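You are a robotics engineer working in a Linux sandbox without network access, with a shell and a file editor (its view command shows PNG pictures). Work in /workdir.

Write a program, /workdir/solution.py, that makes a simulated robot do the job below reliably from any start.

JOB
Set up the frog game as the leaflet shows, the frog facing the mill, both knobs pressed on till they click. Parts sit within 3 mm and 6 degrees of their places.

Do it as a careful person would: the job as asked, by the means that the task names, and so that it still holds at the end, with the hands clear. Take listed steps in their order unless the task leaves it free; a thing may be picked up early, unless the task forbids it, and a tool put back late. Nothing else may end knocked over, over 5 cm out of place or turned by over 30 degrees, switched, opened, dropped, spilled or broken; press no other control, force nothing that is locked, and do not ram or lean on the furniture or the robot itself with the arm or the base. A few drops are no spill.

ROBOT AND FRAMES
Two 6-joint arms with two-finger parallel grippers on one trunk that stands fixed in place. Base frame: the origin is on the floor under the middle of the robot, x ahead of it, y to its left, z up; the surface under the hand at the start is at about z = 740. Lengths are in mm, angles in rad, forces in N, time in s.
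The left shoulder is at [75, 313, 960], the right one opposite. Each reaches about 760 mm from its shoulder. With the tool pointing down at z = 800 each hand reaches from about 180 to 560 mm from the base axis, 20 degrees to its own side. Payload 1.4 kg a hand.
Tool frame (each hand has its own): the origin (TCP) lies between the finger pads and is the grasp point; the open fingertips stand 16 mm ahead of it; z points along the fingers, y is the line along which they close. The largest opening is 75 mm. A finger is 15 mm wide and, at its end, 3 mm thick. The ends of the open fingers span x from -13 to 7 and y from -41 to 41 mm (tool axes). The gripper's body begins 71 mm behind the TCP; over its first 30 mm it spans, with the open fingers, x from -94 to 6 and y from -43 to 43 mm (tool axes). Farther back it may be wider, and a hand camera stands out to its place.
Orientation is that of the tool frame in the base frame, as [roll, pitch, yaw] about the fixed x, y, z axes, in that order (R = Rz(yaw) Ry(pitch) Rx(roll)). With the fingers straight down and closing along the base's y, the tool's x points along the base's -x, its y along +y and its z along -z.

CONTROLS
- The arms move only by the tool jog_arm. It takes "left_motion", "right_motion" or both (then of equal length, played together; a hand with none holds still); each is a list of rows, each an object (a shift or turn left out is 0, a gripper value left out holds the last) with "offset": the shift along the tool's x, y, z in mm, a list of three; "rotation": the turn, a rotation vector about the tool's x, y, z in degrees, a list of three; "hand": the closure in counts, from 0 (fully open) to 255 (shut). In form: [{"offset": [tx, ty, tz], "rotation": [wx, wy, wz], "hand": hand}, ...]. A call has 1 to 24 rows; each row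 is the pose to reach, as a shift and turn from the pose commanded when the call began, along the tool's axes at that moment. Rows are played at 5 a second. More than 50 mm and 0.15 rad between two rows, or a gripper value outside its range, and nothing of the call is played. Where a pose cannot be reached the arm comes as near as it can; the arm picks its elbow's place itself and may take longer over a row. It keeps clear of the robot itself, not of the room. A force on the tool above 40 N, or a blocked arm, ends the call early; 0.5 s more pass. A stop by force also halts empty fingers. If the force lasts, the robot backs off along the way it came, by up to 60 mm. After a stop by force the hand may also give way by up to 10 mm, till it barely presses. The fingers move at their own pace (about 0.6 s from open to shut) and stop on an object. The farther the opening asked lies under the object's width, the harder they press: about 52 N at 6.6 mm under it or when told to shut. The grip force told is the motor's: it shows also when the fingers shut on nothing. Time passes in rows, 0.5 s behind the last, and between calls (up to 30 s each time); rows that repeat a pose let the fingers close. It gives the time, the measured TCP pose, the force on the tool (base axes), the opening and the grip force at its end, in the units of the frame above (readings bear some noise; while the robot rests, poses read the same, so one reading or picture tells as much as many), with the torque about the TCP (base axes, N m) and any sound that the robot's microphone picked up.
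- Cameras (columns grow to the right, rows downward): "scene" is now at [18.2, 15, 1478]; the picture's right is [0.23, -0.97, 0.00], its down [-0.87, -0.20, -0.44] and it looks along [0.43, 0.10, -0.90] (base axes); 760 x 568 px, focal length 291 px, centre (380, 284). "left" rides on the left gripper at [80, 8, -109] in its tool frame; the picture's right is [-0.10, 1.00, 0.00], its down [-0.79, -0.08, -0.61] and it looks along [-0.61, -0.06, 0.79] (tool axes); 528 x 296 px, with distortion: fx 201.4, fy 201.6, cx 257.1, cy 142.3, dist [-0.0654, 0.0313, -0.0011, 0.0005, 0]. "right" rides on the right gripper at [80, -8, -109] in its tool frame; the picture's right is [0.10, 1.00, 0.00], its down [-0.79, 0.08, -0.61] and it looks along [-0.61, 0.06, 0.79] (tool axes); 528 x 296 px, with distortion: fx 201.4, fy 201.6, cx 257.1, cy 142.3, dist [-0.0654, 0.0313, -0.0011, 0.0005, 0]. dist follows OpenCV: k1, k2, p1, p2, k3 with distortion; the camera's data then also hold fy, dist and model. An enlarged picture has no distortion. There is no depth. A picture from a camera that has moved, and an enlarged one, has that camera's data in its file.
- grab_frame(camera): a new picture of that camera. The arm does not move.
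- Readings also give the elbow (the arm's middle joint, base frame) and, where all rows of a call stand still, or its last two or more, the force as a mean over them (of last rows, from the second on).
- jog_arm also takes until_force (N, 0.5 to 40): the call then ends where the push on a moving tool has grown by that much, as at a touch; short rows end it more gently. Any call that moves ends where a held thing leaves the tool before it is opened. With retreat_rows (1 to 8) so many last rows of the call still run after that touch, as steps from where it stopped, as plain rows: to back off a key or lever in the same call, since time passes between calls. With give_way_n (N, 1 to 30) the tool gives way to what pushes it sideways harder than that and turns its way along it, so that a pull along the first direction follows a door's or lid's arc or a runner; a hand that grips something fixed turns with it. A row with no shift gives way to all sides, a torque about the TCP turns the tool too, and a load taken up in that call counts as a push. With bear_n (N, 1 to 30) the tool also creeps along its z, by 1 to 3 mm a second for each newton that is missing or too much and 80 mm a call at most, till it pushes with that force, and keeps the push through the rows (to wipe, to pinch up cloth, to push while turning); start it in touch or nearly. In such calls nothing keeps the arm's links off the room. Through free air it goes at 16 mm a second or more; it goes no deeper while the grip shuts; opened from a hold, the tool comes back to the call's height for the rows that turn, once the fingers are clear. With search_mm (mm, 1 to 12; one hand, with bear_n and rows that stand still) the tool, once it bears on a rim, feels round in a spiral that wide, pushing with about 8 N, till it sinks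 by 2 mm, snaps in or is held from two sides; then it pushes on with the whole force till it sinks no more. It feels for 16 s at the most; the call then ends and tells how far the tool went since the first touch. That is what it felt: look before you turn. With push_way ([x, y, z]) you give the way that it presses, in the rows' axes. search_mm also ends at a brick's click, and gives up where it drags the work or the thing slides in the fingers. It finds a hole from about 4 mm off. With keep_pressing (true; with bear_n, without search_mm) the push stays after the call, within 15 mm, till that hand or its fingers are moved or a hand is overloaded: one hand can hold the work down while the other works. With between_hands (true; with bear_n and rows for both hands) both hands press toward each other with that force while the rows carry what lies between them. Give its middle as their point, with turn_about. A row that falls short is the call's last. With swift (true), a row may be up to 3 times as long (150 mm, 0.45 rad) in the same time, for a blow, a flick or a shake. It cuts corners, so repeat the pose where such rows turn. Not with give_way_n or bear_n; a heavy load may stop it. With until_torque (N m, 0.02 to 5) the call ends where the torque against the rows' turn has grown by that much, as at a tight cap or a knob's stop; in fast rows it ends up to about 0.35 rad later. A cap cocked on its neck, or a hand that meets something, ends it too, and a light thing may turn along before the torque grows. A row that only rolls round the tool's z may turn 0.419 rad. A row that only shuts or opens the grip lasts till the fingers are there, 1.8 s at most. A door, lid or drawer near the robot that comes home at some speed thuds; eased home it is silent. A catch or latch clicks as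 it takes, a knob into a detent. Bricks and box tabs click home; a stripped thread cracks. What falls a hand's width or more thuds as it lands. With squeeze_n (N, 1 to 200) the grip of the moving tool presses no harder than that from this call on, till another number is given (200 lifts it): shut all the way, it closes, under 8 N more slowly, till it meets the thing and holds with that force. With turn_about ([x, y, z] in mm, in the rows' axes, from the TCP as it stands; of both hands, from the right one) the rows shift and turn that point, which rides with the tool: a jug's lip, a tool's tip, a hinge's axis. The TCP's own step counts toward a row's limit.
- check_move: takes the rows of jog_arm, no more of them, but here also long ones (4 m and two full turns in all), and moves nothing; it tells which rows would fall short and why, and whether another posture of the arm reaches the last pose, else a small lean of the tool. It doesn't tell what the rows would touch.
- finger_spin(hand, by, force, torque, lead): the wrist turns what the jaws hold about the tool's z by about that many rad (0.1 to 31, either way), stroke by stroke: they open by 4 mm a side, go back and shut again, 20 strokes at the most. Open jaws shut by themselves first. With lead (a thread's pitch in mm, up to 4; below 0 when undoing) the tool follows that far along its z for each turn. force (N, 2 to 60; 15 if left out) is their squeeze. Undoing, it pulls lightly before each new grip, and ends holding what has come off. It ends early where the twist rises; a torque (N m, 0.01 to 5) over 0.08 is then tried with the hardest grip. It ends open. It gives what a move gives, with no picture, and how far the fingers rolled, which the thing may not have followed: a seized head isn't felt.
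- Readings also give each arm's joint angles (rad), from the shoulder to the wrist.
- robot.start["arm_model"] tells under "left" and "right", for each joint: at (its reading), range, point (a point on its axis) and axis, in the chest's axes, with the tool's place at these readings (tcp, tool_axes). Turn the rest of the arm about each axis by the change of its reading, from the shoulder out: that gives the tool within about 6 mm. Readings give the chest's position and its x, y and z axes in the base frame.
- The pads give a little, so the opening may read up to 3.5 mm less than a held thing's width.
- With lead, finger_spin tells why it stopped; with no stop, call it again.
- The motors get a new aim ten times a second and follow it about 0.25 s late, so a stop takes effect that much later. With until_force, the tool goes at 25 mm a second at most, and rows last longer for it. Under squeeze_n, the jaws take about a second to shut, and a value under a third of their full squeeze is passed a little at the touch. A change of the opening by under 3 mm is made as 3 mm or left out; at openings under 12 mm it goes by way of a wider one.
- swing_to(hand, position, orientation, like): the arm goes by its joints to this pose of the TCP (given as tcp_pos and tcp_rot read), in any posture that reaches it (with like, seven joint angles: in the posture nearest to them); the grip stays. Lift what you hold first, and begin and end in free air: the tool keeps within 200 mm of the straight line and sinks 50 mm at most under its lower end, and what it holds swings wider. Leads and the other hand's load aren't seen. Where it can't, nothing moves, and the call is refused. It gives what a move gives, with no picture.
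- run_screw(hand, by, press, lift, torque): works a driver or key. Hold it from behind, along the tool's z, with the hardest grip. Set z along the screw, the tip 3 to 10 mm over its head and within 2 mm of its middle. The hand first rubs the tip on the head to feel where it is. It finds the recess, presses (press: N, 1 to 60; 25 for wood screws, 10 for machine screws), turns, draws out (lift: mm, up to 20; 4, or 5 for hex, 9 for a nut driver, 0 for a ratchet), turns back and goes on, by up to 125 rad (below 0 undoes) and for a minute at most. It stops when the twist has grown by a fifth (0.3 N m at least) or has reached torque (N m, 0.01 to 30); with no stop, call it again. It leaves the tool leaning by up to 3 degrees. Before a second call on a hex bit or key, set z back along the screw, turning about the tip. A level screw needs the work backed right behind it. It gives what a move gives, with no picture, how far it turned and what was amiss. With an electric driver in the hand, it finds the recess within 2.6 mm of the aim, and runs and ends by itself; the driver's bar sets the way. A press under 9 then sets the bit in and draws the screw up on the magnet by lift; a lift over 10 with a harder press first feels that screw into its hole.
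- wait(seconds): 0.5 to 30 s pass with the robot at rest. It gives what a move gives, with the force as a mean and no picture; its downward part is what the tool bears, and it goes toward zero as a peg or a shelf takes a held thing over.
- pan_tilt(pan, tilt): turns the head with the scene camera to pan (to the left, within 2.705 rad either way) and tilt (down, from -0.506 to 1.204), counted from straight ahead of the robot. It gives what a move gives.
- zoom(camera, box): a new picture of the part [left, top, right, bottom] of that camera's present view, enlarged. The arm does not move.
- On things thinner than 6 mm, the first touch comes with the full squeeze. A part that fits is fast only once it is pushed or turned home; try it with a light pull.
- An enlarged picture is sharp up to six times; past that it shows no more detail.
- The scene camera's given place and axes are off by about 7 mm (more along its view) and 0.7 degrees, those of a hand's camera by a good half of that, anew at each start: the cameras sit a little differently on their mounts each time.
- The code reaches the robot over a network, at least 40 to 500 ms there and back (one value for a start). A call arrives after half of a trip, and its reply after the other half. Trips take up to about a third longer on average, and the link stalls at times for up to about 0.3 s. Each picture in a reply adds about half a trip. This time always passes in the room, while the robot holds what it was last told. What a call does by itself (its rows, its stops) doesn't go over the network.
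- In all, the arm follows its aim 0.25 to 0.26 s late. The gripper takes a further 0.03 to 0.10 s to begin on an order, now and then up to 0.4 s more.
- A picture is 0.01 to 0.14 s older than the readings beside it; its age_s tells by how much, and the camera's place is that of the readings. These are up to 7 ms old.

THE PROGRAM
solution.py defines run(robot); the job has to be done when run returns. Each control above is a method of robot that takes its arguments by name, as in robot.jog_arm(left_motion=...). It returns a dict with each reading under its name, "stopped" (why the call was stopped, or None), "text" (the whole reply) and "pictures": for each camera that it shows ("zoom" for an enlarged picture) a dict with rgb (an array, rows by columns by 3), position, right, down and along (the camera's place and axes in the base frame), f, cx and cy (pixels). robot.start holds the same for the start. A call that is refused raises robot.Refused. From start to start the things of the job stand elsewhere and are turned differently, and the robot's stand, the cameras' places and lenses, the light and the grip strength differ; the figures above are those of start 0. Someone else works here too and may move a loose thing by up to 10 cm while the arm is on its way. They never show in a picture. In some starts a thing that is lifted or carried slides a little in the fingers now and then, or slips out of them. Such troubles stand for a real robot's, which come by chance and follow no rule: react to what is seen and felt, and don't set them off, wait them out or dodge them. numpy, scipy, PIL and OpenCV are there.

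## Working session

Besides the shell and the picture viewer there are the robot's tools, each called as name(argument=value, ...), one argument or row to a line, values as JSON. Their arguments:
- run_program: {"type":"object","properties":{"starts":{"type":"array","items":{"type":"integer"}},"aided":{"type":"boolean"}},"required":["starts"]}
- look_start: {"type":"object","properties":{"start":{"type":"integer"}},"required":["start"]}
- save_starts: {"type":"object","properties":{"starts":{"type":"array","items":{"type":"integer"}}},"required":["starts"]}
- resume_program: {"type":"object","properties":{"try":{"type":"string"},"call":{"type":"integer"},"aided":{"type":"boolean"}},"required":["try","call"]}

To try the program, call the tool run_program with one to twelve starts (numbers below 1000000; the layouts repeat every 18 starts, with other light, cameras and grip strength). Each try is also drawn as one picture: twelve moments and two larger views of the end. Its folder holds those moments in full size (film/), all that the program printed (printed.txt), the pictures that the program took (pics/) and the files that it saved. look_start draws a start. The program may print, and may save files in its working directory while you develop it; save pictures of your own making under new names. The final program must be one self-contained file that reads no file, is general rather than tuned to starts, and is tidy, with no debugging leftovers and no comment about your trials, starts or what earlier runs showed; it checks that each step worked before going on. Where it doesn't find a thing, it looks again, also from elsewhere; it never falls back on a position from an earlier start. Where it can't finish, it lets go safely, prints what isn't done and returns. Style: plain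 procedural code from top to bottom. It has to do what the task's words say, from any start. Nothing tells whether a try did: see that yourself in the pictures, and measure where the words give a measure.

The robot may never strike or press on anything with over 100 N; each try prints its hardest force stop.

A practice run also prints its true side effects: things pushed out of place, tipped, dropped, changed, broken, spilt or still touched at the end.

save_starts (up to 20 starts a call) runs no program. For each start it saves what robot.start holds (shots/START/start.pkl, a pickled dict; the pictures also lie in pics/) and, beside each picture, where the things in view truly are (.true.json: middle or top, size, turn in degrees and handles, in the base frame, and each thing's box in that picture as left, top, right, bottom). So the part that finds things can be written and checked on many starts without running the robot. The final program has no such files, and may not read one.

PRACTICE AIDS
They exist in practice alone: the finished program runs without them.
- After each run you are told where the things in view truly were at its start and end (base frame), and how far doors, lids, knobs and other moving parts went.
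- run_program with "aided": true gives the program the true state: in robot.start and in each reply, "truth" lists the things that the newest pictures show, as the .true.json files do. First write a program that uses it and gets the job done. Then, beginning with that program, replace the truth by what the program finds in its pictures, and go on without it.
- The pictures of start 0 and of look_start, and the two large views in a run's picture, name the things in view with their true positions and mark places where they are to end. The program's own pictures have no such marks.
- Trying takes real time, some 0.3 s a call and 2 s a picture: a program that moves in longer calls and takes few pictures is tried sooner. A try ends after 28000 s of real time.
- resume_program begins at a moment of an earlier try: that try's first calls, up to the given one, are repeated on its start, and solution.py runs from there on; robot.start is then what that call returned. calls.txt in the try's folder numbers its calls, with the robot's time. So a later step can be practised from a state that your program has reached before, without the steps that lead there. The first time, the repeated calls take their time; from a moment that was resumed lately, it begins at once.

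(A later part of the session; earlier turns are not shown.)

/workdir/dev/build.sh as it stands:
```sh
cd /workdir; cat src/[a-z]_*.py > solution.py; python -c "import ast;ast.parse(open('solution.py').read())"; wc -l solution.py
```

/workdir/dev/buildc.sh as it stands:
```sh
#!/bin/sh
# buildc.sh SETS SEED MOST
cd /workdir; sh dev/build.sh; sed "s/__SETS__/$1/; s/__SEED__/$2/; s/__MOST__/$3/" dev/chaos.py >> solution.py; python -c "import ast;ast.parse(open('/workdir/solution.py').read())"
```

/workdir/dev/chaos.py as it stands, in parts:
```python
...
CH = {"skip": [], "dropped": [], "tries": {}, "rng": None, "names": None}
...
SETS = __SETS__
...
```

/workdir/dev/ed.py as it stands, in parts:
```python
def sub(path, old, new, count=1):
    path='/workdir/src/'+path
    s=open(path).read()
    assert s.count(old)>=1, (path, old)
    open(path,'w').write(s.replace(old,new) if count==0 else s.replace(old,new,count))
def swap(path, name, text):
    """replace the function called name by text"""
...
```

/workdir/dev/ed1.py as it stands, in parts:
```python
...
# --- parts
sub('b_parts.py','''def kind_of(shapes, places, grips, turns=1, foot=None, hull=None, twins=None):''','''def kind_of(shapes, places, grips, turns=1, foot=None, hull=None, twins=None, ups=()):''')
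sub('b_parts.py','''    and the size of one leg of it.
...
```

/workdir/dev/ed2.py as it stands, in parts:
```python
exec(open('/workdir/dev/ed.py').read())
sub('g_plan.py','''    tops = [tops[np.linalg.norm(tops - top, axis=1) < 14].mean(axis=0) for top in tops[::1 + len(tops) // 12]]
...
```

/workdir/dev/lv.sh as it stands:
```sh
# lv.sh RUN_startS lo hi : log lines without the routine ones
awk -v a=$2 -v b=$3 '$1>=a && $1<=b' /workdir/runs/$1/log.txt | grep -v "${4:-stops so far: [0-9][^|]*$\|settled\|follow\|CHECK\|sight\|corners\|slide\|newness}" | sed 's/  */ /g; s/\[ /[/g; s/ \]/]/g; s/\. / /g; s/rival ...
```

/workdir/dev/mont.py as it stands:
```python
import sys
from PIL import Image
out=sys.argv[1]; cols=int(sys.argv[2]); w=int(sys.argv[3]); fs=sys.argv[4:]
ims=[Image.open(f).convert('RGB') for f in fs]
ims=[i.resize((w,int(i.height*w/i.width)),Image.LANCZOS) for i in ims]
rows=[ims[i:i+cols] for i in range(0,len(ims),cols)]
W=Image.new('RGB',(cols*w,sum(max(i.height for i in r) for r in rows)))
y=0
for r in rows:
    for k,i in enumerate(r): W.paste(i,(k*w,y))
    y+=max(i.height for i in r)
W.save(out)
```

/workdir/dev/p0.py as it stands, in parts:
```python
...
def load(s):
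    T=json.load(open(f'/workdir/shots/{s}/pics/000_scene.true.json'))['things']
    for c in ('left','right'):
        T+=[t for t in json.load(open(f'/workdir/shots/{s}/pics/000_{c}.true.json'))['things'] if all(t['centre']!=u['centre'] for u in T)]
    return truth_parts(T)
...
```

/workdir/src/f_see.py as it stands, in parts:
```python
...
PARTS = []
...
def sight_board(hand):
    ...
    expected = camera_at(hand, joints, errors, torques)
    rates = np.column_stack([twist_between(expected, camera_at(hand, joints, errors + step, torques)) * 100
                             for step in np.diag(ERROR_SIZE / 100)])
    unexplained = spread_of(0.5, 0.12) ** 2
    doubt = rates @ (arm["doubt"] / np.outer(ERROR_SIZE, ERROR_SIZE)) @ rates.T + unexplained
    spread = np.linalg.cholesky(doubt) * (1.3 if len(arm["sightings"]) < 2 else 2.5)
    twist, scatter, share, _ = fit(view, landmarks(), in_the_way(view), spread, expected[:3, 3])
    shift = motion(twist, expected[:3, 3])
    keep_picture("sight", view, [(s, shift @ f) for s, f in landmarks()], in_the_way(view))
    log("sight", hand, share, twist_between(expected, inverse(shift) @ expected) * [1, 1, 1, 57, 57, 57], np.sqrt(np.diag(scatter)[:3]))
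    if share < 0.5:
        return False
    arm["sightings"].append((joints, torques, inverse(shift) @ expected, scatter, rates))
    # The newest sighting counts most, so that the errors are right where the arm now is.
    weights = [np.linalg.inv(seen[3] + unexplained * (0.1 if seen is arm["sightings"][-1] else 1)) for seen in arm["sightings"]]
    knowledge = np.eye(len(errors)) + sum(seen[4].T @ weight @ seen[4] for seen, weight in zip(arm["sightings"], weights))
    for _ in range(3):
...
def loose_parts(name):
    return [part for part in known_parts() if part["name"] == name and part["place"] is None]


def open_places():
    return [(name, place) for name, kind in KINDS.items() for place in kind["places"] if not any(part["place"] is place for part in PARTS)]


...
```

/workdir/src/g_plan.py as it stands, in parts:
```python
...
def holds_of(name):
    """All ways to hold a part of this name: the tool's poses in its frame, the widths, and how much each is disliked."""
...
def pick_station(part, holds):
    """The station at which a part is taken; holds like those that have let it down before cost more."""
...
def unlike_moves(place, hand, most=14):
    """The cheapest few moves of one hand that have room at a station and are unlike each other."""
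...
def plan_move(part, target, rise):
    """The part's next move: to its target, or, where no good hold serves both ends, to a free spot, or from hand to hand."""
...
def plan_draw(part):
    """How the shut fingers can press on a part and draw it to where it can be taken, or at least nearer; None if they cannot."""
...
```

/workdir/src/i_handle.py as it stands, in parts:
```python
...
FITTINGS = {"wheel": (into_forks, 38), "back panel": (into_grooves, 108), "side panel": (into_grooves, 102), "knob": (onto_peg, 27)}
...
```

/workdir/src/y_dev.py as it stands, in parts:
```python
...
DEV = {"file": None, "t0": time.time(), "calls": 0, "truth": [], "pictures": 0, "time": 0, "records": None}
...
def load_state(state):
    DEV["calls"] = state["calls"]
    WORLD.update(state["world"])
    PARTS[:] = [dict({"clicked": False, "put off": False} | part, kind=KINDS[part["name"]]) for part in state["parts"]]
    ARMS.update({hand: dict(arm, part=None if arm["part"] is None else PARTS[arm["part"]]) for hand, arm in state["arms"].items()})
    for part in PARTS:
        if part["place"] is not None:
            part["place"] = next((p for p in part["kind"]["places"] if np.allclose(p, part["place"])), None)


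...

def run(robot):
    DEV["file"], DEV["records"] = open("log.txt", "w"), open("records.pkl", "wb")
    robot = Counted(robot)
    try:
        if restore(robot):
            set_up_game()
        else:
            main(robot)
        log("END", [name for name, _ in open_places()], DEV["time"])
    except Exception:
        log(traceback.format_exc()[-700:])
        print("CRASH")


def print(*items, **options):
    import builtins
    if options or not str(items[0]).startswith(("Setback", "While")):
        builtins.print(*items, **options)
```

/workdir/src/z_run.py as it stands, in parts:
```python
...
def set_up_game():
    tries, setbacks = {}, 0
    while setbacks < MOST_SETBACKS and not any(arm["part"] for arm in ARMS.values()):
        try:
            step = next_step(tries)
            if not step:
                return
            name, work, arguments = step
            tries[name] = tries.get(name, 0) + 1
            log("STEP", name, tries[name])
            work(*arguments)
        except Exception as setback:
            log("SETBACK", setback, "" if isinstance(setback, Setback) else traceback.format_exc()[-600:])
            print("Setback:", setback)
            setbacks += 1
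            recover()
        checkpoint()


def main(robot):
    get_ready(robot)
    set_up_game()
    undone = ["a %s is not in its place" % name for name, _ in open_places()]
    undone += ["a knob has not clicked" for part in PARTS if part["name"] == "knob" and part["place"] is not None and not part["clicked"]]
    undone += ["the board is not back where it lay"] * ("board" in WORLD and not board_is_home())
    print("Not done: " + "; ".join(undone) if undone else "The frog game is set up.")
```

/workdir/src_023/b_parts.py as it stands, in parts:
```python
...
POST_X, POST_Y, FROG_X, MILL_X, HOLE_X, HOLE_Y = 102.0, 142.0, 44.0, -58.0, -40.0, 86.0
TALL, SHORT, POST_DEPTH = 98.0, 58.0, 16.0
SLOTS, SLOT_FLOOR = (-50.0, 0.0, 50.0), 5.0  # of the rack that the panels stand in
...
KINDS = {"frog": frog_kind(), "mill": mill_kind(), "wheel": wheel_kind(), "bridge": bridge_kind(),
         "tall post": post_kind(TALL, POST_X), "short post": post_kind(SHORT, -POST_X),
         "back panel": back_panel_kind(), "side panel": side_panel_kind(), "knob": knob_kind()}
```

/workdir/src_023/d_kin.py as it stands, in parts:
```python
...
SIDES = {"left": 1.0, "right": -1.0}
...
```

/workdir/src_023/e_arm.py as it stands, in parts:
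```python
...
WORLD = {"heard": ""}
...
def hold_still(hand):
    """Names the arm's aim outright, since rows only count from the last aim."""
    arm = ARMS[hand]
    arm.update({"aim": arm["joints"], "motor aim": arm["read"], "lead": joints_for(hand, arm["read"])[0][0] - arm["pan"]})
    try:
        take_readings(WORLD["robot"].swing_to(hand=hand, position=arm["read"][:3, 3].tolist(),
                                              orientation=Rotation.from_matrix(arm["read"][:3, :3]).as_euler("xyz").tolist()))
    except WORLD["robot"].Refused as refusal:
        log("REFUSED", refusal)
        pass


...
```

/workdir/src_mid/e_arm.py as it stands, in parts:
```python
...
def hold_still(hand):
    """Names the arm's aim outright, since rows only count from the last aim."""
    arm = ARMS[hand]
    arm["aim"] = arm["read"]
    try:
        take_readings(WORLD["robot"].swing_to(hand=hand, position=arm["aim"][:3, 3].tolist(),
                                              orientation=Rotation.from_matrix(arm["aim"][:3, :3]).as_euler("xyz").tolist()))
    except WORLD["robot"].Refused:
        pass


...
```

```bash
cd /workdir; cat > /tmp/e2.py <<'EOF'
exec(open('/workdir/dev/ed.py').read())
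sub('b_parts.py','TALL, SHORT, POST_DEPTH = 98.0, 58.0, 16.0','TALL, SHORT, POST_DEPTH, KNOB_HEIGHT = 98.0, 58.0, 16.0, 29.0')
sub('y_dev.py','dict({"clicked": False, "put off": False} | part,','dict({"clicked": False, "put off": 0, "rested": part["pose"]} | part,')
EOF
python /tmp/e2.py
cat >> dev/chaos.py <<'EOF'


plain_restore = restore


def restore(robot):
    if not plain_restore(robot):
        return False
    CH.update(names=SETS[0], rng=np.random.default_rng(1), dropped=list(PARTS))
    return True
EOF
ls runs/024_start8/state_* runs/024_start5/state_* | tr '\n' ' '; grep -n "CHAOS set" runs/024_start8/log.txt runs/024_start5/log.txt; sh dev/lv.sh 024_start8 470 540 | cut -c1-200 | head -40
```

```text
runs/024_start5/state_130.pkl runs/024_start5/state_170.pkl runs/024_start5/state_210.pkl runs/024_start5/state_23.pkl runs/024_start5/state_250.pkl runs/024_start5/state_271.pkl runs/024_start5/state_285.pkl runs/024_start5/state_307.pkl runs/024_start5/state_323.pkl runs/024_start5/state_326.pkl runs/024_start5/state_335.pkl runs/024_start5/state_344.pkl runs/024_start5/state_346.pkl runs/024_start5/state_355.pkl runs/024_start5/state_364.pkl runs/024_start5/state_373.pkl runs/024_start5/state_38.pkl runs/024_start5/state_382.pkl runs/024_start5/state_391.pkl runs/024_start5/state_400.pkl runs/024_start5/state_409.pkl runs/024_start5/state_411.pkl runs/024_start5/state_440.pkl runs/024_start5/state_53.pkl runs/024_start5/state_88.pkl runs/024_start8/state_120.pkl runs/024_start8/state_165.pkl runs/024_start8/state_189.pkl runs/024_start8/state_23.pkl runs/024_start8/state_233.pkl runs/024_start8/state_257.pkl runs/024_start8/state_287.pkl runs/024_start8/state_339.pkl runs/024_start8/state_373.pkl runs/024_start8/state_38.pkl runs/024_start8/state_432.pkl runs/024_start8/state_454.pkl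 runs/024_start8/state_501.pkl runs/024_start8/state_522.pkl runs/024_start8/state_53.pkl runs/024_start8/state_638.pkl runs/024_start8/state_670.pkl runs/024_start8/state_676.pkl runs/024_start8/state_794.pkl runs/024_start8/state_911.pkl runs/024_start8/state_94.pkl runs/024_start8/state_942.pkl runs/024_start8/state_944.pkl runs/024_start8/state_979.pkl runs/024_start8/log.txt:1:2 CHAOS set (tall post short post knob)
runs/024_start5/log.txt:1:2 CHAOS set (.tall post .short post side panel)
471 watch left 41 0.79 [-186.6 -57.1 96.] [7.3 -3.4 -6.]
480 fit measure_hold knob 0.85 0 ((l 0.83 53) (r 0.86 70)) [-0 0.3 0.5 1.7 -0.4 1.5] 
480 hold [-0.5 0.1 -0.2 -1.1 -1.7 -1.]
482 fit onto_peg tall post 0.88 0 ((l 0.83 150) (r 0.92 150)) [0.1 0.1 0.2 -0 0 0.1] 
482 peg [0.1 0.2 0.2]
486 fit measure_hold knob 0.82 0 ((l 0.77 52) (r 0.86 73)) [0.1 -0 1 1.1 0.1 -3.] 
486 hold [-0.7 -0.1 -0.7 1.9 -1 2.4]
486 above [0 0 0.] [0.2 0.7 1.]
487 below [-1.5 -0.7 -1.9]
489 fit measure_hold knob 0.86 0 ((r 0.83 72) (l 0.91 52)) [-0 -0.4 -0.1 -0.6 -0.1 -1.3] 
489 hold [0.4 -0.1 -0.2 1.1 0.6 0.8]
489 below [-0.6 -0.9 -2.3]
490 press 4 [-1.2 0.7 -0.8] [-0.2 0.1 -0.5] [-4 -2.3 7.1]
491 HEARD snap
491 press 10 [-2.6 -1.4 -4.9] [-0.8 0.7 -0.5] [-2.5 -1.6 13.6]
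500 fit look_closer knob 0.71 0 ((s 0.65 90) (l 0.77 84)) [-0.8 0.4 -0.2 0.3 1.7 1.8] 
500 DONE knob True True
503 STEP knob at [102 -142.] 1
504 fit look_closer knob 0.92 0 ((s 0.92 88)) [-0 -0 0 0 -0 -0.2] 
504 PLAN knob right 1.59 True 27 [-4.6 0 28.2] [2.4 0 -9.7] (49 49) False
506 fit come_to knob 0.87 0 ((r 0.87 87)) [-0.3 -3.4 0.3 -0 -0 -0.1] 
510 fit come_to knob 0.88 0 ((r 0.88 89)) [0.4 1.4 0.1 -0.1 -0 1.3] 
512 grasp 25.50 27
515 fit measure_hold knob 0.84 0 ((r 0.86 74) (s 0.82 62)) [1.5 0.7 -0.6 -0.6 -1.4 2.7] 
515 hold [-0.9 1.2 0.9 -0.7 -1.5 -2.6]
516 CHAOS drop knob 4 [497.6 -366.3 827.9]
517 HEARD thud
519 SETBACK CHAOS: the held thing left the tool 
525 confirm scene 1 knob 0.76 [505.7 -319.4 740.] up [-0 0 10.] 
525 STEP knob at [102 -142.] 2
526 fit look_closer knob 0.78 0 ((s 0.78 87)) [0 -0.2 -0 -0.2 -0.1 -0.1] 
526 PLAN knob right 3.05 True 27 [-0.1 0 29.2] [-1.7 0 -9.8] (49 49) False
529 fit come_to knob 0.58 1 ((r 0.62 63)) [-4.3 1.7 2.5 3.2 -4 -1.1] 
533 fit come_to knob 0.73 0 ((r 0.73 67)) [0.2 0.3 0.2 -0.1 -0.1 -1.3] 
536 grasp 23.80 27
539 fit measure_hold knob 0.84 0 ((s 0.80 41) (r 0.87 42)) [1.7 -1.6 0.7 -10.9 -1.5 1.2] 
539 hold [-1.6 1.6 -1 0.2 -10.9 -2.]
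```

```bash
cd /workdir; grep -n "^522\|^ *522" runs/024_start8/calls.txt | cut -c1-150; grep -n "^ *323" runs/024_start5/calls.txt | cut -c1-150; sh dev/lv.sh 024_start5 300 350 | cut -c1-220 | head -30; grep -n "SETBACK\|CHAOS" runs/024_start12/log.txt | cut -c1-120 | head -30
```

```text
522:522 886.4 s jog_arm
323:323 462.2 s jog_arm
300 fit measure_hold side panel 0.92 0 ((l 0.93 93) (s 0.91 150)) [-1.3 -0.7 1.2 -0 0.2 -0.2] 
300 hold [0.1 -0.8 -1.7 0.1 0.2 0.1]
301 CHAOS drop side panel 4 [546.4 254 893.5]
302 HEARD thud
304 SETBACK CHAOS: the held thing left the tool 
310 confirm scene 1 side panel 0.19 [524.2 197.8 745.] up [0 0 10.] 
311 confirm scene 1 side panel 0.49 [429.5 234.2 745.1] up [0 -0 10.] 
312 confirm scene 1 side panel 0.19 [521.5 193.1 745.] up [0 0 10.] 
313 confirm scene 1 side panel 0.15 [530.8 216.2 745.] up [0 0 10.] 
314 confirm scene 1 side panel 0.14 [486.1 215.6 745.] up [0 0 10.] 
315 confirm scene 1 side panel 0.79 [477.2 263.4 743.7] up [-0 10 -0.1] 
315 STEP side panel at [0 -142.] 4
315 watch left 94 1.21 [-89 -55.5 80.6] [4.6 -4.6 -7.6]
320 fit inspect side panel 0.68 1 ((s 0.92 54) (l 0.64 150)) [-13.1 -6.8 21.5 -0.5 -0.3 -0.1] 
320 confirm left 2 side panel 0.68 [464.1 256.5 765.2] up [-0 10 -0.] 
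322 fit look_closer side panel 0.71 0 ((l 0.70 150) (s 0.72 107)) [-0.7 -0.7 0.6 0.5 0.1 0.1] 
325 STEP side panel at [0 -142.] 5
326 fit look_closer side panel 0.94 0 ((s 0.94 150)) [-0 -0.3 -0.1 0.2 -0.1 -1.] 
326 SETBACK there is no way to get at the side panel 
328 STEP side panel at [0 -142.] 6
328 watch left 105 1.26 [-61.4 92.8 118.9] [-1.1 -4.3 -9.]
332 fit inspect side panel 0.95 0 ((l 0.97 150) (s 0.94 150)) [-0.6 0.1 0.3 0.5 -0.1 0.3] 
332 confirm left 2 side panel 0.95 [509.9 145.8 741.6] up [0 -8.4 5.4] 
334 fit look_closer side panel 0.95 0 ((l 0.96 150) (s 0.94 150)) [-0.1 0 0 0.1 -0 0.] 
335 SETBACK there is no way to get at the side panel 
337 STEP side panel at [0 -142.] 7
337 watch left 104 1.28 [-61.6 92.6 119.2] [-1.1 -4.3 -9.]
341 fit inspect side panel 0.95 0 ((l 0.96 150) (s 0.94 150)) [0.1 -0 -0 -0 -0 -0.] 
341 confirm left 2 side panel 0.95 [509.9 145.9 741.6] up [0 -8.4 5.4] 
343 fit look_closer side panel 0.95 0 ((l 0.97 150) (s 0.94 150)) [-0 0 -0.1 0 -0 0.] 
1:2 CHAOS set (frog mill wheel bridge)
91:105 CHAOS drop frog 6 [ 667.3 -186.9  818.1]
92:108 SETBACK CHAOS: the held thing left the tool 
157:193 CHAOS drop mill 5 [ 555.8 -409.3  778.8]
158:196 SETBACK CHAOS: the held thing left the tool 
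208:261 CHAOS drop wheel 4 [ 425.9 -227.1  841.5]
210:264 SETBACK CHAOS: the held thing left the tool 
280:343 CHAOS drop bridge 9 [ 474.7 -338.1  881.4]
281:346 SETBACK CHAOS: the held thing left the tool 
349:432 CHAOS drop bridge 6 [ 636.1 -172.2  835.5]
351:435 SETBACK CHAOS: the held thing left the tool 
377:466 SETBACK the bridge is no longer where it was seen 
378:468 SETBACK in recovery there is no place to put the bridge down 
379:469 SETBACK in recovery there is no place to put the bridge down 
380:470 SETBACK in recovery there is no place to put the bridge down 
382:472 SETBACK in recovery the arm fell short 
384:474 SETBACK in recovery the arm fell short 
```

```bash
cd /workdir; ls runs/024_start12/state_* | tr '\n' ' ' | sed 's/runs.024_start12.//g'; cat > /tmp/e3.py <<'EOF'
exec(open('/workdir/dev/ed.py').read())
swap('y_dev.py','restore','''
def restore(robot):
    if robot.start.get("time", 0) < 1 and "left_tcp_pos" in robot.start:
        return False
    lines = [line.split() for line in open("/workdir/dev/resume.txt") if line.strip()]
    DEV["resumed"] = min(lines, key=lambda line: abs(float(line[0]) - robot.start["time"]))
    load_state(pickle.load(open(DEV["resumed"][1], "rb")))
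    WORLD["robot"] = robot
    return True
''')
EOF
python /tmp/e3.py; sed -i 's/CH.update(names=SETS\[0\]/CH.update(names=SETS[int(DEV["resumed"][2])]/' dev/chaos.py; grep "^43[5-9] \|^440 " runs/024_start12/calls.txt
```

```text
state_111.pkl state_179.pkl state_199.pkl state_23.pkl state_247.pkl state_267.pkl state_317.pkl state_349.pkl state_38.pkl state_416.pkl state_438.pkl state_474.pkl state_53.pkl state_89.pkl 435 755.3 s jog_arm
436 757.0 s jog_arm
437 758.9 s jog_arm
438 763.2 s jog_arm
439 763.6 s zoom
440 764.3 s zoom
```

```bash
cd /workdir; cat > dev/resume.txt <<'EOF'
886.4 /workdir/runs/024_start8/state_522.pkl 1
462.2 /workdir/runs/024_start5/state_323.pkl 2
763.2 /workdir/runs/024_start12/state_438.pkl 0
EOF
sh dev/buildc.sh "[['frog','mill','wheel','bridge'],['tall post','short post','knob'],['.tall post','.short post','side panel']]" 0 14
```

```text
2686 solution.py
```

resume_program(
  try="024_start5",
  call=323,
)

```text
start 5: the program ran to its end; ended at 1045 s after 301 calls; force stops 0; side effects: none; picture: runs/025_start5/film.png
truly, at the start (base frame, mm): tall post middle [681.0, 415.0, 794.0], turned -108.0 degrees; short post middle [497.0, 376.0, 769.0], turned -115.0 degrees; tall post middle [678.0, 361.0, 794.0], turned -113.0 degrees; short post middle [330.0, 342.0, 769.0], turned -121.0 degrees; back panel middle [540.0, 310.0, 792.0], turned 0.0 degrees; side panel middle [540.0, 260.0, 784.0], turned 0.0 degrees; side panel middle [540.0, 210.0, 784.0], turned 0.0 degrees; cast frog middle [673.0, -249.0, 773.0], turned -85.0 degrees; mill frame middle [562.0, -241.0, 763.0], turned -83.0 degrees; paddle wheel middle [453.0, -271.0, 753.0], turned -57.0 degrees; bridge middle [597.0, -348.0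, 767.0], turned -103.0 degrees; bridge middle [503.0, -427.0, 767.0], turned -116.0 degrees; post knob middle [460.0, -348.0, 754.0], turned -98.0 degrees; post knob middle [332.0, -378.0, 754.0], turned -57.0 degrees
truly, at the end (base frame, mm): tall post middle [652.0, 127.0, 812.0], turned -90.0 degrees; short post middle [448.0, 127.0, 787.0], turned 90.0 degrees; tall post middle [652.0, -158.0, 812.0], turned 180.0 degrees; short post middle [448.0, -157.0, 787.0], turned 180.0 degrees; back panel middle [540.0, 310.0, 792.0], turned 0.0 degrees; side panel middle [549.0, -158.0, 813.0], turned 0.0 degrees; side panel middle [514.0, 181.0, 763.0], turned 0.0 degrees; cast frog middle [673.0, -249.0, 773.0], turned -85.0 degrees; mill frame middle [562.0, -241.0, 763.0], turned -83.0 degrees; paddle wheel middle [453.0, -271.0, 753.0], turned -57.0 degrees; bridge middle [597.0, -348.0, 767.0], turned -103.0 degrees; bridge middle [503.0, -427.0, 767.0], turned -116.0 degrees; post knob middle [460.0, -348.0, 754.0], turned -98.0 degrees; post knob middle [332.0, -378.0, 754.0], turned -57.0 degrees
```

resume_program(
  try="024_start8",
  call=522,
)

```text
start 8: the program ran to its end; ended at 1101 s after 104 calls; force stops 1, the hardest at 57 N; side effects: none; picture: runs/026_start8/film.png
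truly, at the start (base frame, mm): tall post middle [727.0, 298.0, 794.0], turned -62.0 degrees; short post middle [451.0, 344.0, 769.0], turned -74.0 degrees; tall post middle [662.0, 369.0, 794.0], turned -57.0 degrees; short post middle [325.0, 377.0, 769.0], turned -53.0 degrees; back panel middle [540.0, 310.0, 792.0], turned 0.0 degrees; side panel middle [540.0, 260.0, 784.0], turned 0.0 degrees; side panel middle [540.0, 210.0, 784.0], turned 0.0 degrees; cast frog middle [670.0, -276.0, 773.0], turned -103.0 degrees; mill frame middle [580.0, -290.0, 763.0], turned -113.0 degrees; paddle wheel middle [412.0, -228.0, 753.0], turned -88.0 degrees; bridge middle [673.0, -400.0, 767.0], turned -90.0 degrees; bridge middle [587.0, -377.0, 767.0], turned -58.0 degrees; post knob middle [512.0, -301.0, 754.0], turned -99.0 degrees; post knob middle [440.0, -460.0, 754.0], turned -91.0 degrees
truly, at the end (base frame, mm): tall post middle [654.0, -153.0, 812.0], turned -180.0 degrees; short post middle [450.0, -154.0, 787.0], turned -90.0 degrees; tall post middle [652.0, 131.0, 812.0], turned 90.0 degrees; short post middle [448.0, 129.0, 787.0], turned 0.0 degrees; back panel middle [540.0, 313.0, 792.0], turned 0.0 degrees; side panel middle [540.0, 258.0, 784.0], turned 0.0 degrees; side panel middle [540.0, 210.0, 784.0], turned 0.0 degrees; cast frog middle [670.0, -276.0, 773.0], turned -103.0 degrees; mill frame middle [580.0, -290.0, 763.0], turned -113.0 degrees; paddle wheel middle [412.0, -228.0, 753.0], turned -88.0 degrees; bridge middle [673.0, -400.0, 767.0], turned -90.0 degrees; bridge middle [587.0, -377.0, 767.0], turned -58.0 degrees; post knob middle [652.0, 131.0, 871.0], turned -22.0 degrees; post knob middle [654.0, -153.0, 871.0], turned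 -118.0 degrees
```

resume_program(
  try="024_start12",
  call=438,
)

```text
start 12: the program ran to its end; ended at 1049 s after 155 calls; force stops 0; side effects: none; picture: runs/027_start12/film.png
truly, at the start (base frame, mm): tall post middle [628.0, 446.0, 794.0], turned -104.0 degrees; short post middle [420.0, 349.0, 769.0], turned -116.0 degrees; tall post middle [564.0, 380.0, 794.0], turned -89.0 degrees; short post middle [349.0, 270.0, 769.0], turned -53.0 degrees; back panel middle [540.0, 310.0, 792.0], turned 0.0 degrees; side panel middle [540.0, 260.0, 784.0], turned 0.0 degrees; side panel middle [540.0, 210.0, 784.0], turned 0.0 degrees; cast frog middle [765.0, -166.0, 773.0], turned -108.0 degrees; mill frame middle [629.0, -290.0, 763.0], turned -105.0 degrees; paddle wheel middle [428.0, -250.0, 753.0], turned -78.0 degrees; bridge middle [737.0, -260.0, 767.0], turned -118.0 degrees; bridge middle [508.0, -284.0, 767.0], turned -120.0 degrees; post knob middle [474.0, -363.0, 754.0], turned -67.0 degrees; post knob middle [326.0, -284.0, 754.0], turned -101.0 degrees
truly, at the end (base frame, mm): tall post middle [628.0, 446.0, 794.0], turned -104.0 degrees; short post middle [420.0, 349.0, 769.0], turned -116.0 degrees; tall post middle [564.0, 380.0, 794.0], turned -89.0 degrees; short post middle [349.0, 270.0, 769.0], turned -53.0 degrees; back panel middle [540.0, 310.0, 792.0], turned 0.0 degrees; side panel middle [540.0, 260.0, 784.0], turned 0.0 degrees; side panel middle [540.0, 210.0, 784.0], turned 0.0 degrees; cast frog middle [592.0, -14.0, 798.0], turned -90.0 degrees; mill frame middle [495.0, -14.0, 788.0], turned -90.0 degrees; paddle wheel middle [495.0, -15.0, 799.0], turned -90.0 degrees; bridge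 middle [513.0, -101.0, 792.0], turned 90.0 degrees; bridge middle [513.0, 71.0, 792.0], turned 90.0 degrees; post knob middle [472.0, -363.0, 754.0], turned -67.0 degrees; post knob middle [326.0, -284.0, 754.0], turned -101.0 degrees
```

```bash
cd /workdir; sh dev/lv.sh 025_start5 0 9999 | grep -v "confirm\| fit \|watch" | cut -c1-200 | head -50; echo; sh dev/lv.sh 026_start8 0 9999 | grep -v "confirm\|watch" | cut -c1-180 | head -50
```

```text
325 STEP side panel at [0 -142.] 1
326 NO WAY side panel
328 STEP side panel at [0 -142.] 2
329 NO WAY side panel
331 STEP side panel at [0 -142.] 3
338 NO WAY side panel
340 STEP side panel at [0 -142.] 4
346 NO WAY side panel
348 STEP side panel at [0 -142.] 5
355 NO WAY side panel
357 STEP side panel at [0 -142.] 6
364 NO WAY side panel
366 STEP side panel at [0 -142.] 7
373 NO WAY side panel
375 STEP side panel at [0 -142.] 8
381 NO WAY side panel
383 STEP side panel at [0 -142.] 9
390 NO WAY side panel
392 STEP side panel at [0 -142.] 10
398 NO WAY side panel
400 STEP side panel at [0 -142.] 11
407 NO WAY side panel
409 STEP side panel at [0 -142.] 12
415 PLAN side panel left 13.04 True 43.90 [-73.6 14.3 21.5] [1.5 -9.9 0.2] (65.90) True
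422 grasp 42.70 43.90
425 hold [-1.6 -1.8 0.4 -0.3 1 1.5]
425 HANDOVER side panel 0.94 [414.4 -7.6 1076.2] [6.2 -7.6 -1.8] [7.7 6.3 -0.8] [17.1 0 54.] 6.00
429 hold [-3.6 -1.2 4.3 0.5 -0.1 0.9]
436 grasp 5.10 6.00
441 hold [-0.9 -0.5 -0.4 0.3 -0.2 -0.1]
448 hold [1.6 0 -0.4 -0.2 0.1 -0.1]
456 hold [0.6 0.1 0.2 -0.1 0.1 -0.1]
456 above [0 0 -0.] [1 -0.1 -0.3]
457 below [-0.7 -1 1.6]
459 hold [-0.3 0 -0.4 -0 -0.1 -0.1]
459 below [-0.7 -0.5 1.1]
463 hold [-0.1 -0 0 0 0 -0.]
469 hold [0.1 -0 0.1 0 0 -0.]
469 above [0 -0 0.] [0.1 -0.2 -0.7]
470 below [-0.3 -0.5 -1.]
472 hold [0.2 0 0.1 0 0.1 -0.]
472 below [-0.2 0.1 -1.3]
473 sink [0.6 -0.4 25.7] [-0.2 -0.6 0.] [-0.4 -0.1 0.1]
474 sink [0.1 -0.8 15.4] [-0.2 -0.6 0.] [0.8 0 -0.1]
475 sink [0.2 -0.8 5.2] [-0.2 -0.6 -0.] [-0.2 0.4 0.6]
476 sink [-0.1 -0.9 0.4] [-0.2 -0.6 -0.] [1.5 0.9 4.8]
479 hold [0.6 0 -0.4 -0 -0.1 -0.]
479 rests [-0.4 -0.6 0.5] [-0.2 -0.6 -0.]
487 DONE side panel True True
490 STEP side panel at [0 142.] 1

525 STEP knob at [102 -142.] 1
529 fit inspect knob 0.64 0 ((s 0.78 87) (r 0.49 84)) [-0.6 -0.2 1.2 -2.7 -1.6 0.7] 
531 fit look_closer knob 0.86 0 ((s 0.92 71) (r 0.80 81)) [-0.4 -0.4 0.2 1 -1.1 -3.4] 
532 PLAN knob right 6.23 True 24 [-3.2 0 1.9] [3.4 -0 9.4] (46) True
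535 fit come_to knob 0.80 0 ((r 0.80 89)) [-1.3 0.7 0.3 0.2 0 3.4] 
538 fit come_to knob 0.76 0 ((r 0.76 89)) [0.3 -0.4 0.1 -0 0.1 2.1] 
540 grasp 25.50 24
543 fit measure_hold knob 0.77 0 ((r 0.77 75) (s 0.00 0)) [-0.6 -0 0.3 0.3 -0.5 -0.7] 
543 hold [-0.2 0.6 -0.4 0.6 0 0.7]
543 HANDOVER knob 5.46 [334.5 3.6 1066.2] [6 7.8 1.8] [2.6 -9.5 -1.7] [-0 -4.3 19.] 27
548 fit measure_hold knob 0.74 0 ((r 0.65 76) (s 0.88 45)) [-0.3 -1.5 -1.4 -1 -1.3 3.4] 
548 hold [0.8 -1.1 -1.6 -3.4 1.2 -1.]
551 fit come_to knob 0.77 0 ((l 0.77 58)) [-0.8 0.7 -0.1 0.3 -0 -2.3] 
554 fit come_to knob 0.85 0 ((l 0.85 57)) [-1.3 0.7 -0.3 0.4 -0.6 -5.3] 
556 grasp 26.20 27
561 fit measure_hold knob 0.74 0 ((l 0.59 71) (s 0.91 58)) [1.7 0.4 -0.1 -0.2 -2.1 4.1] 
561 hold [-1.7 -0.5 0 2 -3.9 1.4]
569 fit measure_hold knob 0.67 0 ((r 0.43 48) (l 0.82 76)) [0.3 -0.2 1.4 -0.1 -0.8 -2.] 
569 hold [-1.2 0.2 -0.7 0.9 -0.4 1.9]
571 fit onto_peg tall post 0.94 0 ((r 0.94 150) (l 0.93 150)) [-0.2 0.1 0.1 -0.1 0.1 0.2] 
571 peg [-0.1 0.3 0.1]
576 fit measure_hold knob 0.67 0 ((r 0.41 47) (l 0.83 75)) [0.1 0 0.4 -0.1 -0.1 0.7] 
576 hold [-0.3 0.1 -0.3 -0.6 -0.1 -0.4]
576 above [0 0 0.] [-0.4 -0.4 0.5]
577 below [-1.3 1.5 -2.3]
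579 fit measure_hold knob 0.81 0 ((r 0.81 48) (l 0.81 73)) [-0 -0.3 -0.1 0.2 0.3 -4.1] 
579 hold [-0.1 -0.1 0.3 3.1 0.4 2.7]
579 below [-1.5 1.1 -2.4]
580 press 4 [0.3 -2.2 -0.4] [-0.1 -0.3 -0.1] [1.8 -0.9 7.7]
581 press 10 [-1.2 0 -4.1] [0.5 0 0.4] [-1.4 2.1 12.4]
582 press 15 [-2.4 1.8 -8.] [1.1 0.4 0.4] [-0.1 1.4 17.5]
583 HEARD snap
583 press 20 [-3.7 4.5 -12.7] [1.5 0.7 0.8] [-1.1 1.1 23.2]
593 fit look_closer knob 0.85 0 ((s 0.94 87) (r 0.75 84)) [-0.4 -0.3 0.4 -0.9 0.5 1.] 
593 DONE knob True True
596 STEP push 1
626 END () 1099.00
```

View /workdir/runs/025_start5/film.png

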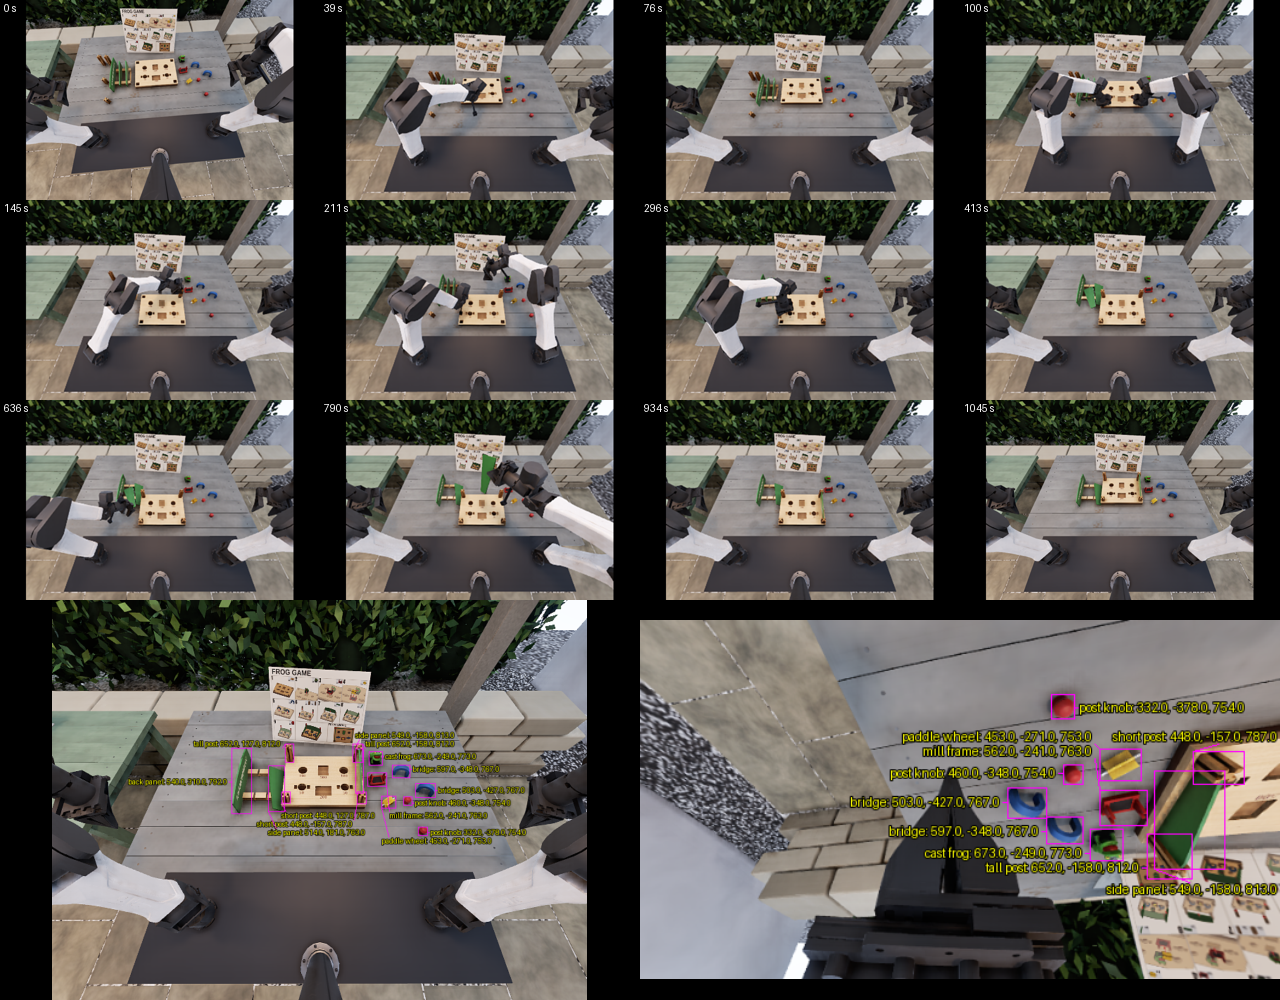

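```bash
cd /workdir; sh dev/lv.sh 025_start5 320 420 | grep "confirm\|STEP\|PLAN" | cut -c1-120 | head -30; sh dev/lv.sh 025_start5 488 9999 | grep -v " fit \|watch" | cut -c1-120 | head -14; ls runs/025_start5/fit_41[0-4]* runs/025_start5/fit_49*; grep CHECKPOINT runs/025_start5/log.txt | head -14 | cut -c1-60 | tr '\n' ';'
```

```text
325 STEP side panel at [0 -142.] 1
328 STEP side panel at [0 -142.] 2
331 STEP side panel at [0 -142.] 3
335 confirm left 2 side panel 0.95 [509.9 145.8 741.6] up [0 -8.4 5.4] 
340 STEP side panel at [0 -142.] 4
343 confirm left 2 side panel 0.74 [463.3 256.2 765.9] up [-0 10 -0.1] 
348 STEP side panel at [0 -142.] 5
352 confirm left 2 side panel 0.95 [509.9 145.8 741.7] up [0 -8.4 5.4] 
357 STEP side panel at [0 -142.] 6
361 confirm left 2 side panel 0.73 [463.1 256.1 765.7] up [0 10 -0.] 
366 STEP side panel at [0 -142.] 7
370 confirm left 2 side panel 0.95 [509.9 145.9 741.6] up [0 -8.4 5.4] 
375 STEP side panel at [0 -142.] 8
378 confirm left 2 side panel 0.74 [462.5 255.4 766.6] up [-0 10 -0.1] 
383 STEP side panel at [0 -142.] 9
387 confirm left 2 side panel 0.95 [509.7 145.8 741.9] up [0 -8.4 5.4] 
392 STEP side panel at [0 -142.] 10
395 confirm left 2 side panel 0.74 [462.8 255.8 766.5] up [-0 10 -0.1] 
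400 STEP side panel at [0 -142.] 11
404 confirm left 2 side panel 0.95 [510 145.9 741.5] up [0 -8.4 5.4] 
409 STEP side panel at [0 -142.] 12
412 confirm left 2 side panel 0.73 [462.4 255.3 767.] up [-0 10 -0.1] 
415 PLAN side panel left 13.04 True 43.90 [-73.6 14.3 21.5] [1.5 -9.9 0.2] (65.90) True
490 STEP side panel at [0 142.] 1
493 confirm left 2 side panel 0.95 [510 145.5 742.4] up [0 -8.4 5.4] 
496 NO WAY side panel
498 STEP side panel at [0 142.] 2
501 confirm left 2 side panel 0.94 [510.3 145.7 742.3] up [0 -8.4 5.4] 
504 NO WAY side panel
506 STEP side panel at [0 142.] 3
509 confirm left 2 side panel 0.95 [510 145.5 742.3] up [0 -8.4 5.4] 
512 NO WAY side panel
514 STEP side panel at [0 142.] 4
517 confirm left 2 side panel 0.94 [510.1 145.6 742.4] up [0 -8.4 5.4] 
520 NO WAY side panel
522 STEP side panel at [0 142.] 5
525 confirm left 2 side panel 0.95 [509.7 145.4 742.7] up [0 -8.4 5.4] 
runs/025_start5/fit_411_left_sidepanel.jpg
runs/025_start5/fit_412_scene_sidepanel.jpg
runs/025_start5/fit_413_left_sidepanel.jpg
runs/025_start5/fit_414_scene_sidepanel.jpg
runs/025_start5/fit_492_left_sidepanel.jpg
runs/025_start5/fit_493_scene_sidepanel.jpg
runs/025_start5/fit_494_left_sidepanel.jpg
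runs/025_start5/fit_495_scene_sidepanel.jpg
326 CHECKPOINT 0 578.71 6.45;329 CHECKPOINT 0 587.74 8.97;338 CHECKPOINT 483.90 611.09 15.36;346 CHECKPOINT 527.80 697.17 56.72;355 CHECKPOINT 543.20 725.48 61.97;364 CHECKPOINT 582.70 801.22 93.77;373 CHECKPOINT 598.00 823.93 98.65;381 CHECKPOINT 641.30 910.83 145.31;390 CHECKPOINT 656.00 931.45 149.49;398 CHECKPOINT 695.50 998.53 180.78;407 CHECKPOINT 709.90 1019.78 185.79;488 CHECKPOINT 835.90 1245.92 234.12;496 CHECKPOINT 846.00 1262.15 238.15;504 CHECKPOINT 859.20 1281.35 242.00;
```

```bash
cd /workdir; python dev/mont.py dev/m.png 2 600 runs/025_start5/fit_411_left_sidepanel.jpg runs/025_start5/fit_412_scene_sidepanel.jpg runs/025_start5/fit_492_left_sidepanel.jpg runs/025_start5/fit_493_scene_sidepanel.jpg
```

```text
(no output)
```

View /workdir/dev/m.png

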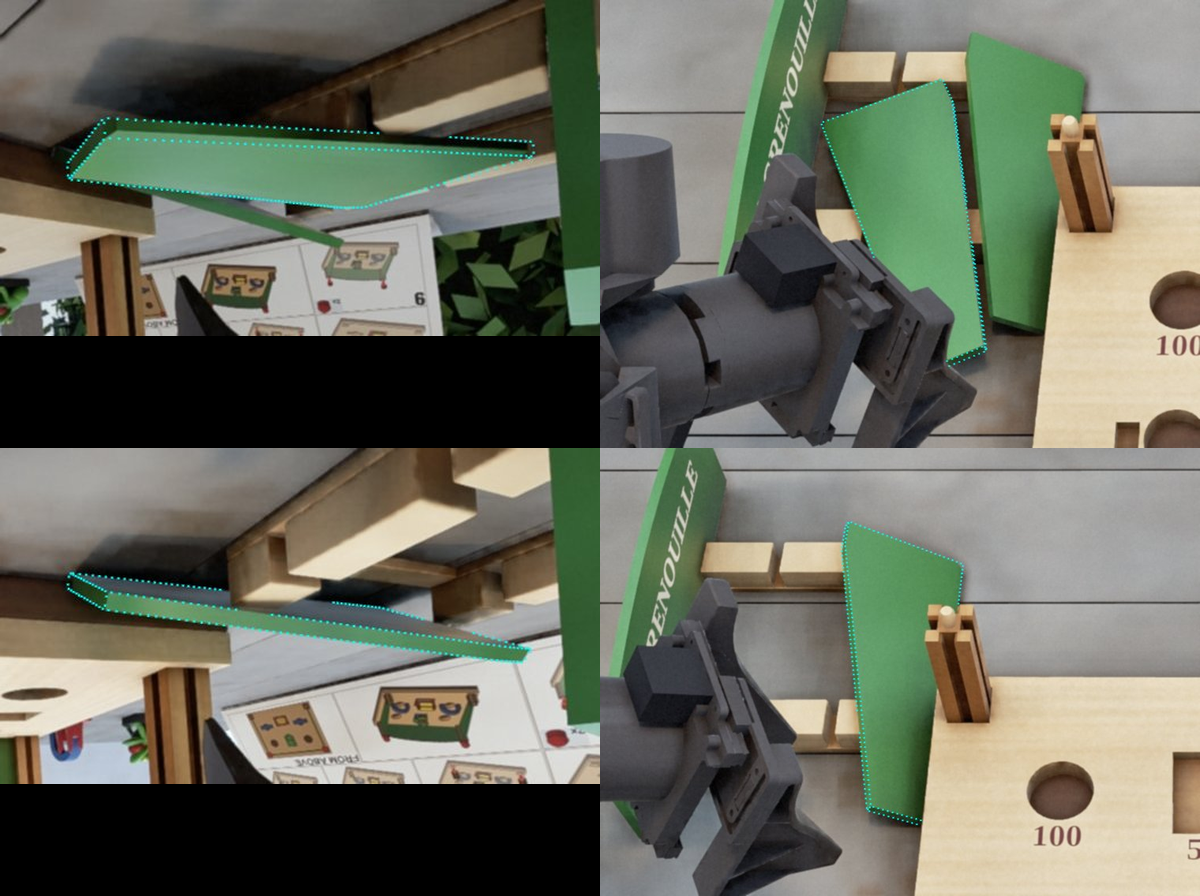

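```bash
cd /workdir; cat dev/p8.py; sed -n '/^def back_panel_kind/,/^def knob_kind/p' src/b_parts.py
```

```text
# why no plan: p8.py RUN call name
exec(open('/workdir/dev/rp.py').read())
def log(*a): pass
load_state(pickle.load(open('/workdir/runs/%s/state_%s.pkl'%(sys.argv[1],sys.argv[2]),'rb')))
name=sys.argv[3]
for part in loose_parts(name):
    holds=holds_of(name); st=pick_station(part,holds)
    print(name,part['pose'][:3,3].round(),'up',part['pose'][2,:3].round(2),'reachable',np.isfinite(st['least']).sum(axis=1))
    for h in SIDES:
        for m in unlike_moves(st,h,5): print('  ',h,round(m['cost'],1),m['hold'][:3,3].round(),(m['hold'][:3,2]*10).round(),round(m['width']),m['ends'][0]['opening'])
    place=[p for n,p in open_places() if n==name][0]; t=time.time()
    plan=plan_move(part,WORLD['board']@place,FITTINGS.get(name,(0,35))[1])
    print('  plan',plan and (plan['hand'],round(plan['cost'],1),plan['final'],'takings' in plan),'%.0fs'%(time.time()-t))
    if not plan: d=plan_draw(part); print('  draw',d and d['way'].round())
def back_panel_kind():
    top = [(y, 94 - 16 * (y / 135) ** 2) for y in np.linspace(-135, 135, 13)]
    grips = [((0, y, z), X, 6, (y / 70) ** 2 + (75 - z) / 30) for y in (-105, -80, -55, -30, 0, 30, 55, 80, 105) for z in (72, 58)]
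    return kind_of([solid([prism([(-135, 0), (135, 0)] + top, 0, (-3, 3))], 3, "green")], [(POST_X, 0, 0)], grips)


def side_panel_kind():
    outline = [(-95, 0), (95, 0), (95, 78), (77, 78), (-95, 38)]
    grips = [((x, 0, 46 + 0.23 * x), Y, 6, ((x - 10) / 60) ** 2) for x in (-60, -40, -20, 0, 20, 40)]
    grips += [((x, y, 30 + 0.116 * x), Z - 0.116 * X, 60 + 0.23 * x, 6) for x in (-70, -45, -20) for y in (-3.7, 3.7)]
    return kind_of([solid([prism(outline, 1, (-3, 3))], 3, "green")], [(0, y, 0) for y in (-POST_Y, POST_Y)], grips)


def knob_kind():
```

```bash
cd /workdir; cat > dev/p9.py <<'EOF'
exec(open('/workdir/dev/rp.py').read())
def log(*a): pass
load_state(pickle.load(open('/workdir/runs/025_start5/state_504.pkl','rb')))
name='side panel'
bp=[p for p in PARTS if p['name']=='back panel'][0]
bp.update(place=bp['kind']['places'][0]); bp['pose']=WORLD['board']@bp['place']
for ext in (0,1):
  if ext:
    KINDS[name]['grips']+= [((x,0,13),Y,6,3) for x in (-75,-40,0,40,75)]+[((80,0,z),Y,6,3) for z in (40,62)]
    holds_of.cache_clear()
  for part in loose_parts(name):
    t=time.time(); holds=holds_of(name); st=pick_station(part,holds)
    print(len(holds['tools']),name,part['pose'][:3,3].round(),'up',part['pose'][2,:3].round(2),'reachable',np.isfinite(st['least']).sum(axis=1),time.time()-t)
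    for h in SIDES:
        for m in unlike_moves(st,h,5): print('  ',h,round(m['cost'],1),m['hold'][:3,3].round(),(m['hold'][:3,2]*10).round(),round(m['width']),m['ends'][0]['opening'])
    place=[p for n,p in open_places() if n==name][0]; t=time.time()
    plan=plan_move(part,WORLD['board']@place,FITTINGS.get(name,(0,35))[1])
    print('  plan',plan and (plan['hand'],round(plan['cost'],1),plan['final'],'takings' in plan),'%.0fs'%(time.time()-t))
    if not plan: d=plan_draw(part); print('  draw',d and d['way'].round())
EOF
python dev/p9.py 2>&1 | tail -20
```

```text
2345 side panel [510. 146. 742.] up [ 0.   -0.84  0.54] reachable [223  69] 0.7778794765472412
   left 2.5 [37.  0. 58.] [ 3.  0. -9.] 6 18.0
   left 3.0 [15.  0. 61.] [  2.   0. -10.] 6 18.0
   left 5.5 [36.  0. 66.] [  1.   0. -10.] 6 18.0
   left 5.6 [-2.  0. 57.] [  0.   0. -10.] 6 18.0
   left 7.8 [-68.   0.  40.] [ 6.  0. -8.] 6 18.0
  plan ('left', np.float64(2.8), True, False) 0s
3651 side panel [510. 146. 742.] up [ 0.   -0.84  0.54] reachable [338  69] 1.2037808895111084
   left 2.5 [37.  0. 58.] [ 3.  0. -9.] 6 18.0
   left 3.0 [15.  0. 61.] [  2.   0. -10.] 6 18.0
   left 5.5 [36.  0. 66.] [  1.   0. -10.] 6 18.0
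   left 5.6 [-2.  0. 57.] [  0.   0. -10.] 6 18.0
   left 7.8 [-68.   0.  40.] [ 6.  0. -8.] 6 18.0
  plan ('left', np.float64(2.8), True, False) 0s
```

```bash
cd /workdir; sed -n 1,12p src/a_geo.py; cat > dev/final.py <<'EOF'
"""builds the clean solution from src/ (to the path given)"""
import ast, glob, re, sys, builtins
text = "".join(open(f).read() for f in sorted(glob.glob('/workdir/src/[a-z]_*.py')) if 'y_dev' not in f)
tree = ast.parse(text)
def is_dev(node):
    if isinstance(node, ast.Expr) and isinstance(node.value, ast.Call) and isinstance(node.value.func, ast.Name):
        return node.value.func.id in ("log", "keep_picture", "record", "checkpoint")
    if isinstance(node, ast.Assign):
        target = ast.unparse(node.targets[0])
        return target.startswith("DEV[") or target in ("kept", "given")
    if isinstance(node, (ast.If, ast.For)):
        return all(map(is_dev, node.body + node.orelse))
    return False
drop = set()
for node in ast.walk(tree):
    if isinstance(node, ast.stmt) and is_dev(node):
        drop |= set(range(node.lineno, node.end_lineno + 1))
text = "".join(line for k, line in enumerate(text.splitlines(True), 1) if k not in drop)
text = text.replace("def main(robot):", "def run(robot):")
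text = text.replace('except WORLD["robot"].Refused as refusal:\n        pass', 'except WORLD["robot"].Refused:\n        pass')
tree = ast.parse(text)
open(sys.argv[1], "w").write(text)
# a small lint: unknown names, unused names, long lines
top = set(dir(builtins))
for node in tree.body:
    if isinstance(node, (ast.FunctionDef, ast.ClassDef)): top.add(node.name)
    elif isinstance(node, (ast.Import, ast.ImportFrom)): top |= {a.asname or a.name for a in node.names}
    else: top |= {n.id for n in ast.walk(node) if isinstance(n, ast.Name) and isinstance(n.ctx, ast.Store)}
loads = {n.id for n in ast.walk(tree) if isinstance(n, ast.Name) and isinstance(n.ctx, ast.Load)}
print("unused globals:", sorted(top - set(dir(builtins)) - loads - {"run"}))
for node in tree.body:
    if isinstance(node, ast.FunctionDef):
        names = [n for n in ast.walk(node) if isinstance(n, ast.Name)]
        stores = {n.id for n in names if not isinstance(n.ctx, ast.Load)} | {a.arg for a in ast.walk(node) if isinstance(a, ast.arg)}
        stores |= {n.name for n in ast.walk(node) if isinstance(n, (ast.FunctionDef, ast.ExceptHandler)) and n.name and n is not node}
        used = {n.id for n in names if isinstance(n.ctx, ast.Load)}
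        if used - stores - top: print("UNKNOWN in", node.name, used - stores - top)
        if stores - used - {"_"}: print("unused in", node.name, stores - used - {"_"})
print("lines", text.count("\n"), "longest", max(map(len, text.splitlines())), "over 140:", sum(len(l) > 140 for l in text.splitlines()))
EOF
python dev/final.py dev/final_try.py; grep -n "DEV\|log(\|traceback\|truth" dev/final_try.py
```

```text
import functools
import itertools

import cv2
import numpy as np
from scipy.spatial import ConvexHull
from scipy.spatial.transform import Rotation

# ---------------------------------------------------------------- poses (4 x 4, mm)

X, Y, Z = np.eye(3)
ORIGIN = np.zeros(3)
unused globals: ['wrapped']
unused in watch {'cost'}
lines 2502 longest 150 over 140: 17
1297:        shade = np.log(sample(view["rgb"], project(view, points)[0]).sum(axis=1) + 0.05).reshape(2, 2, 4).mean(axis=1)
```

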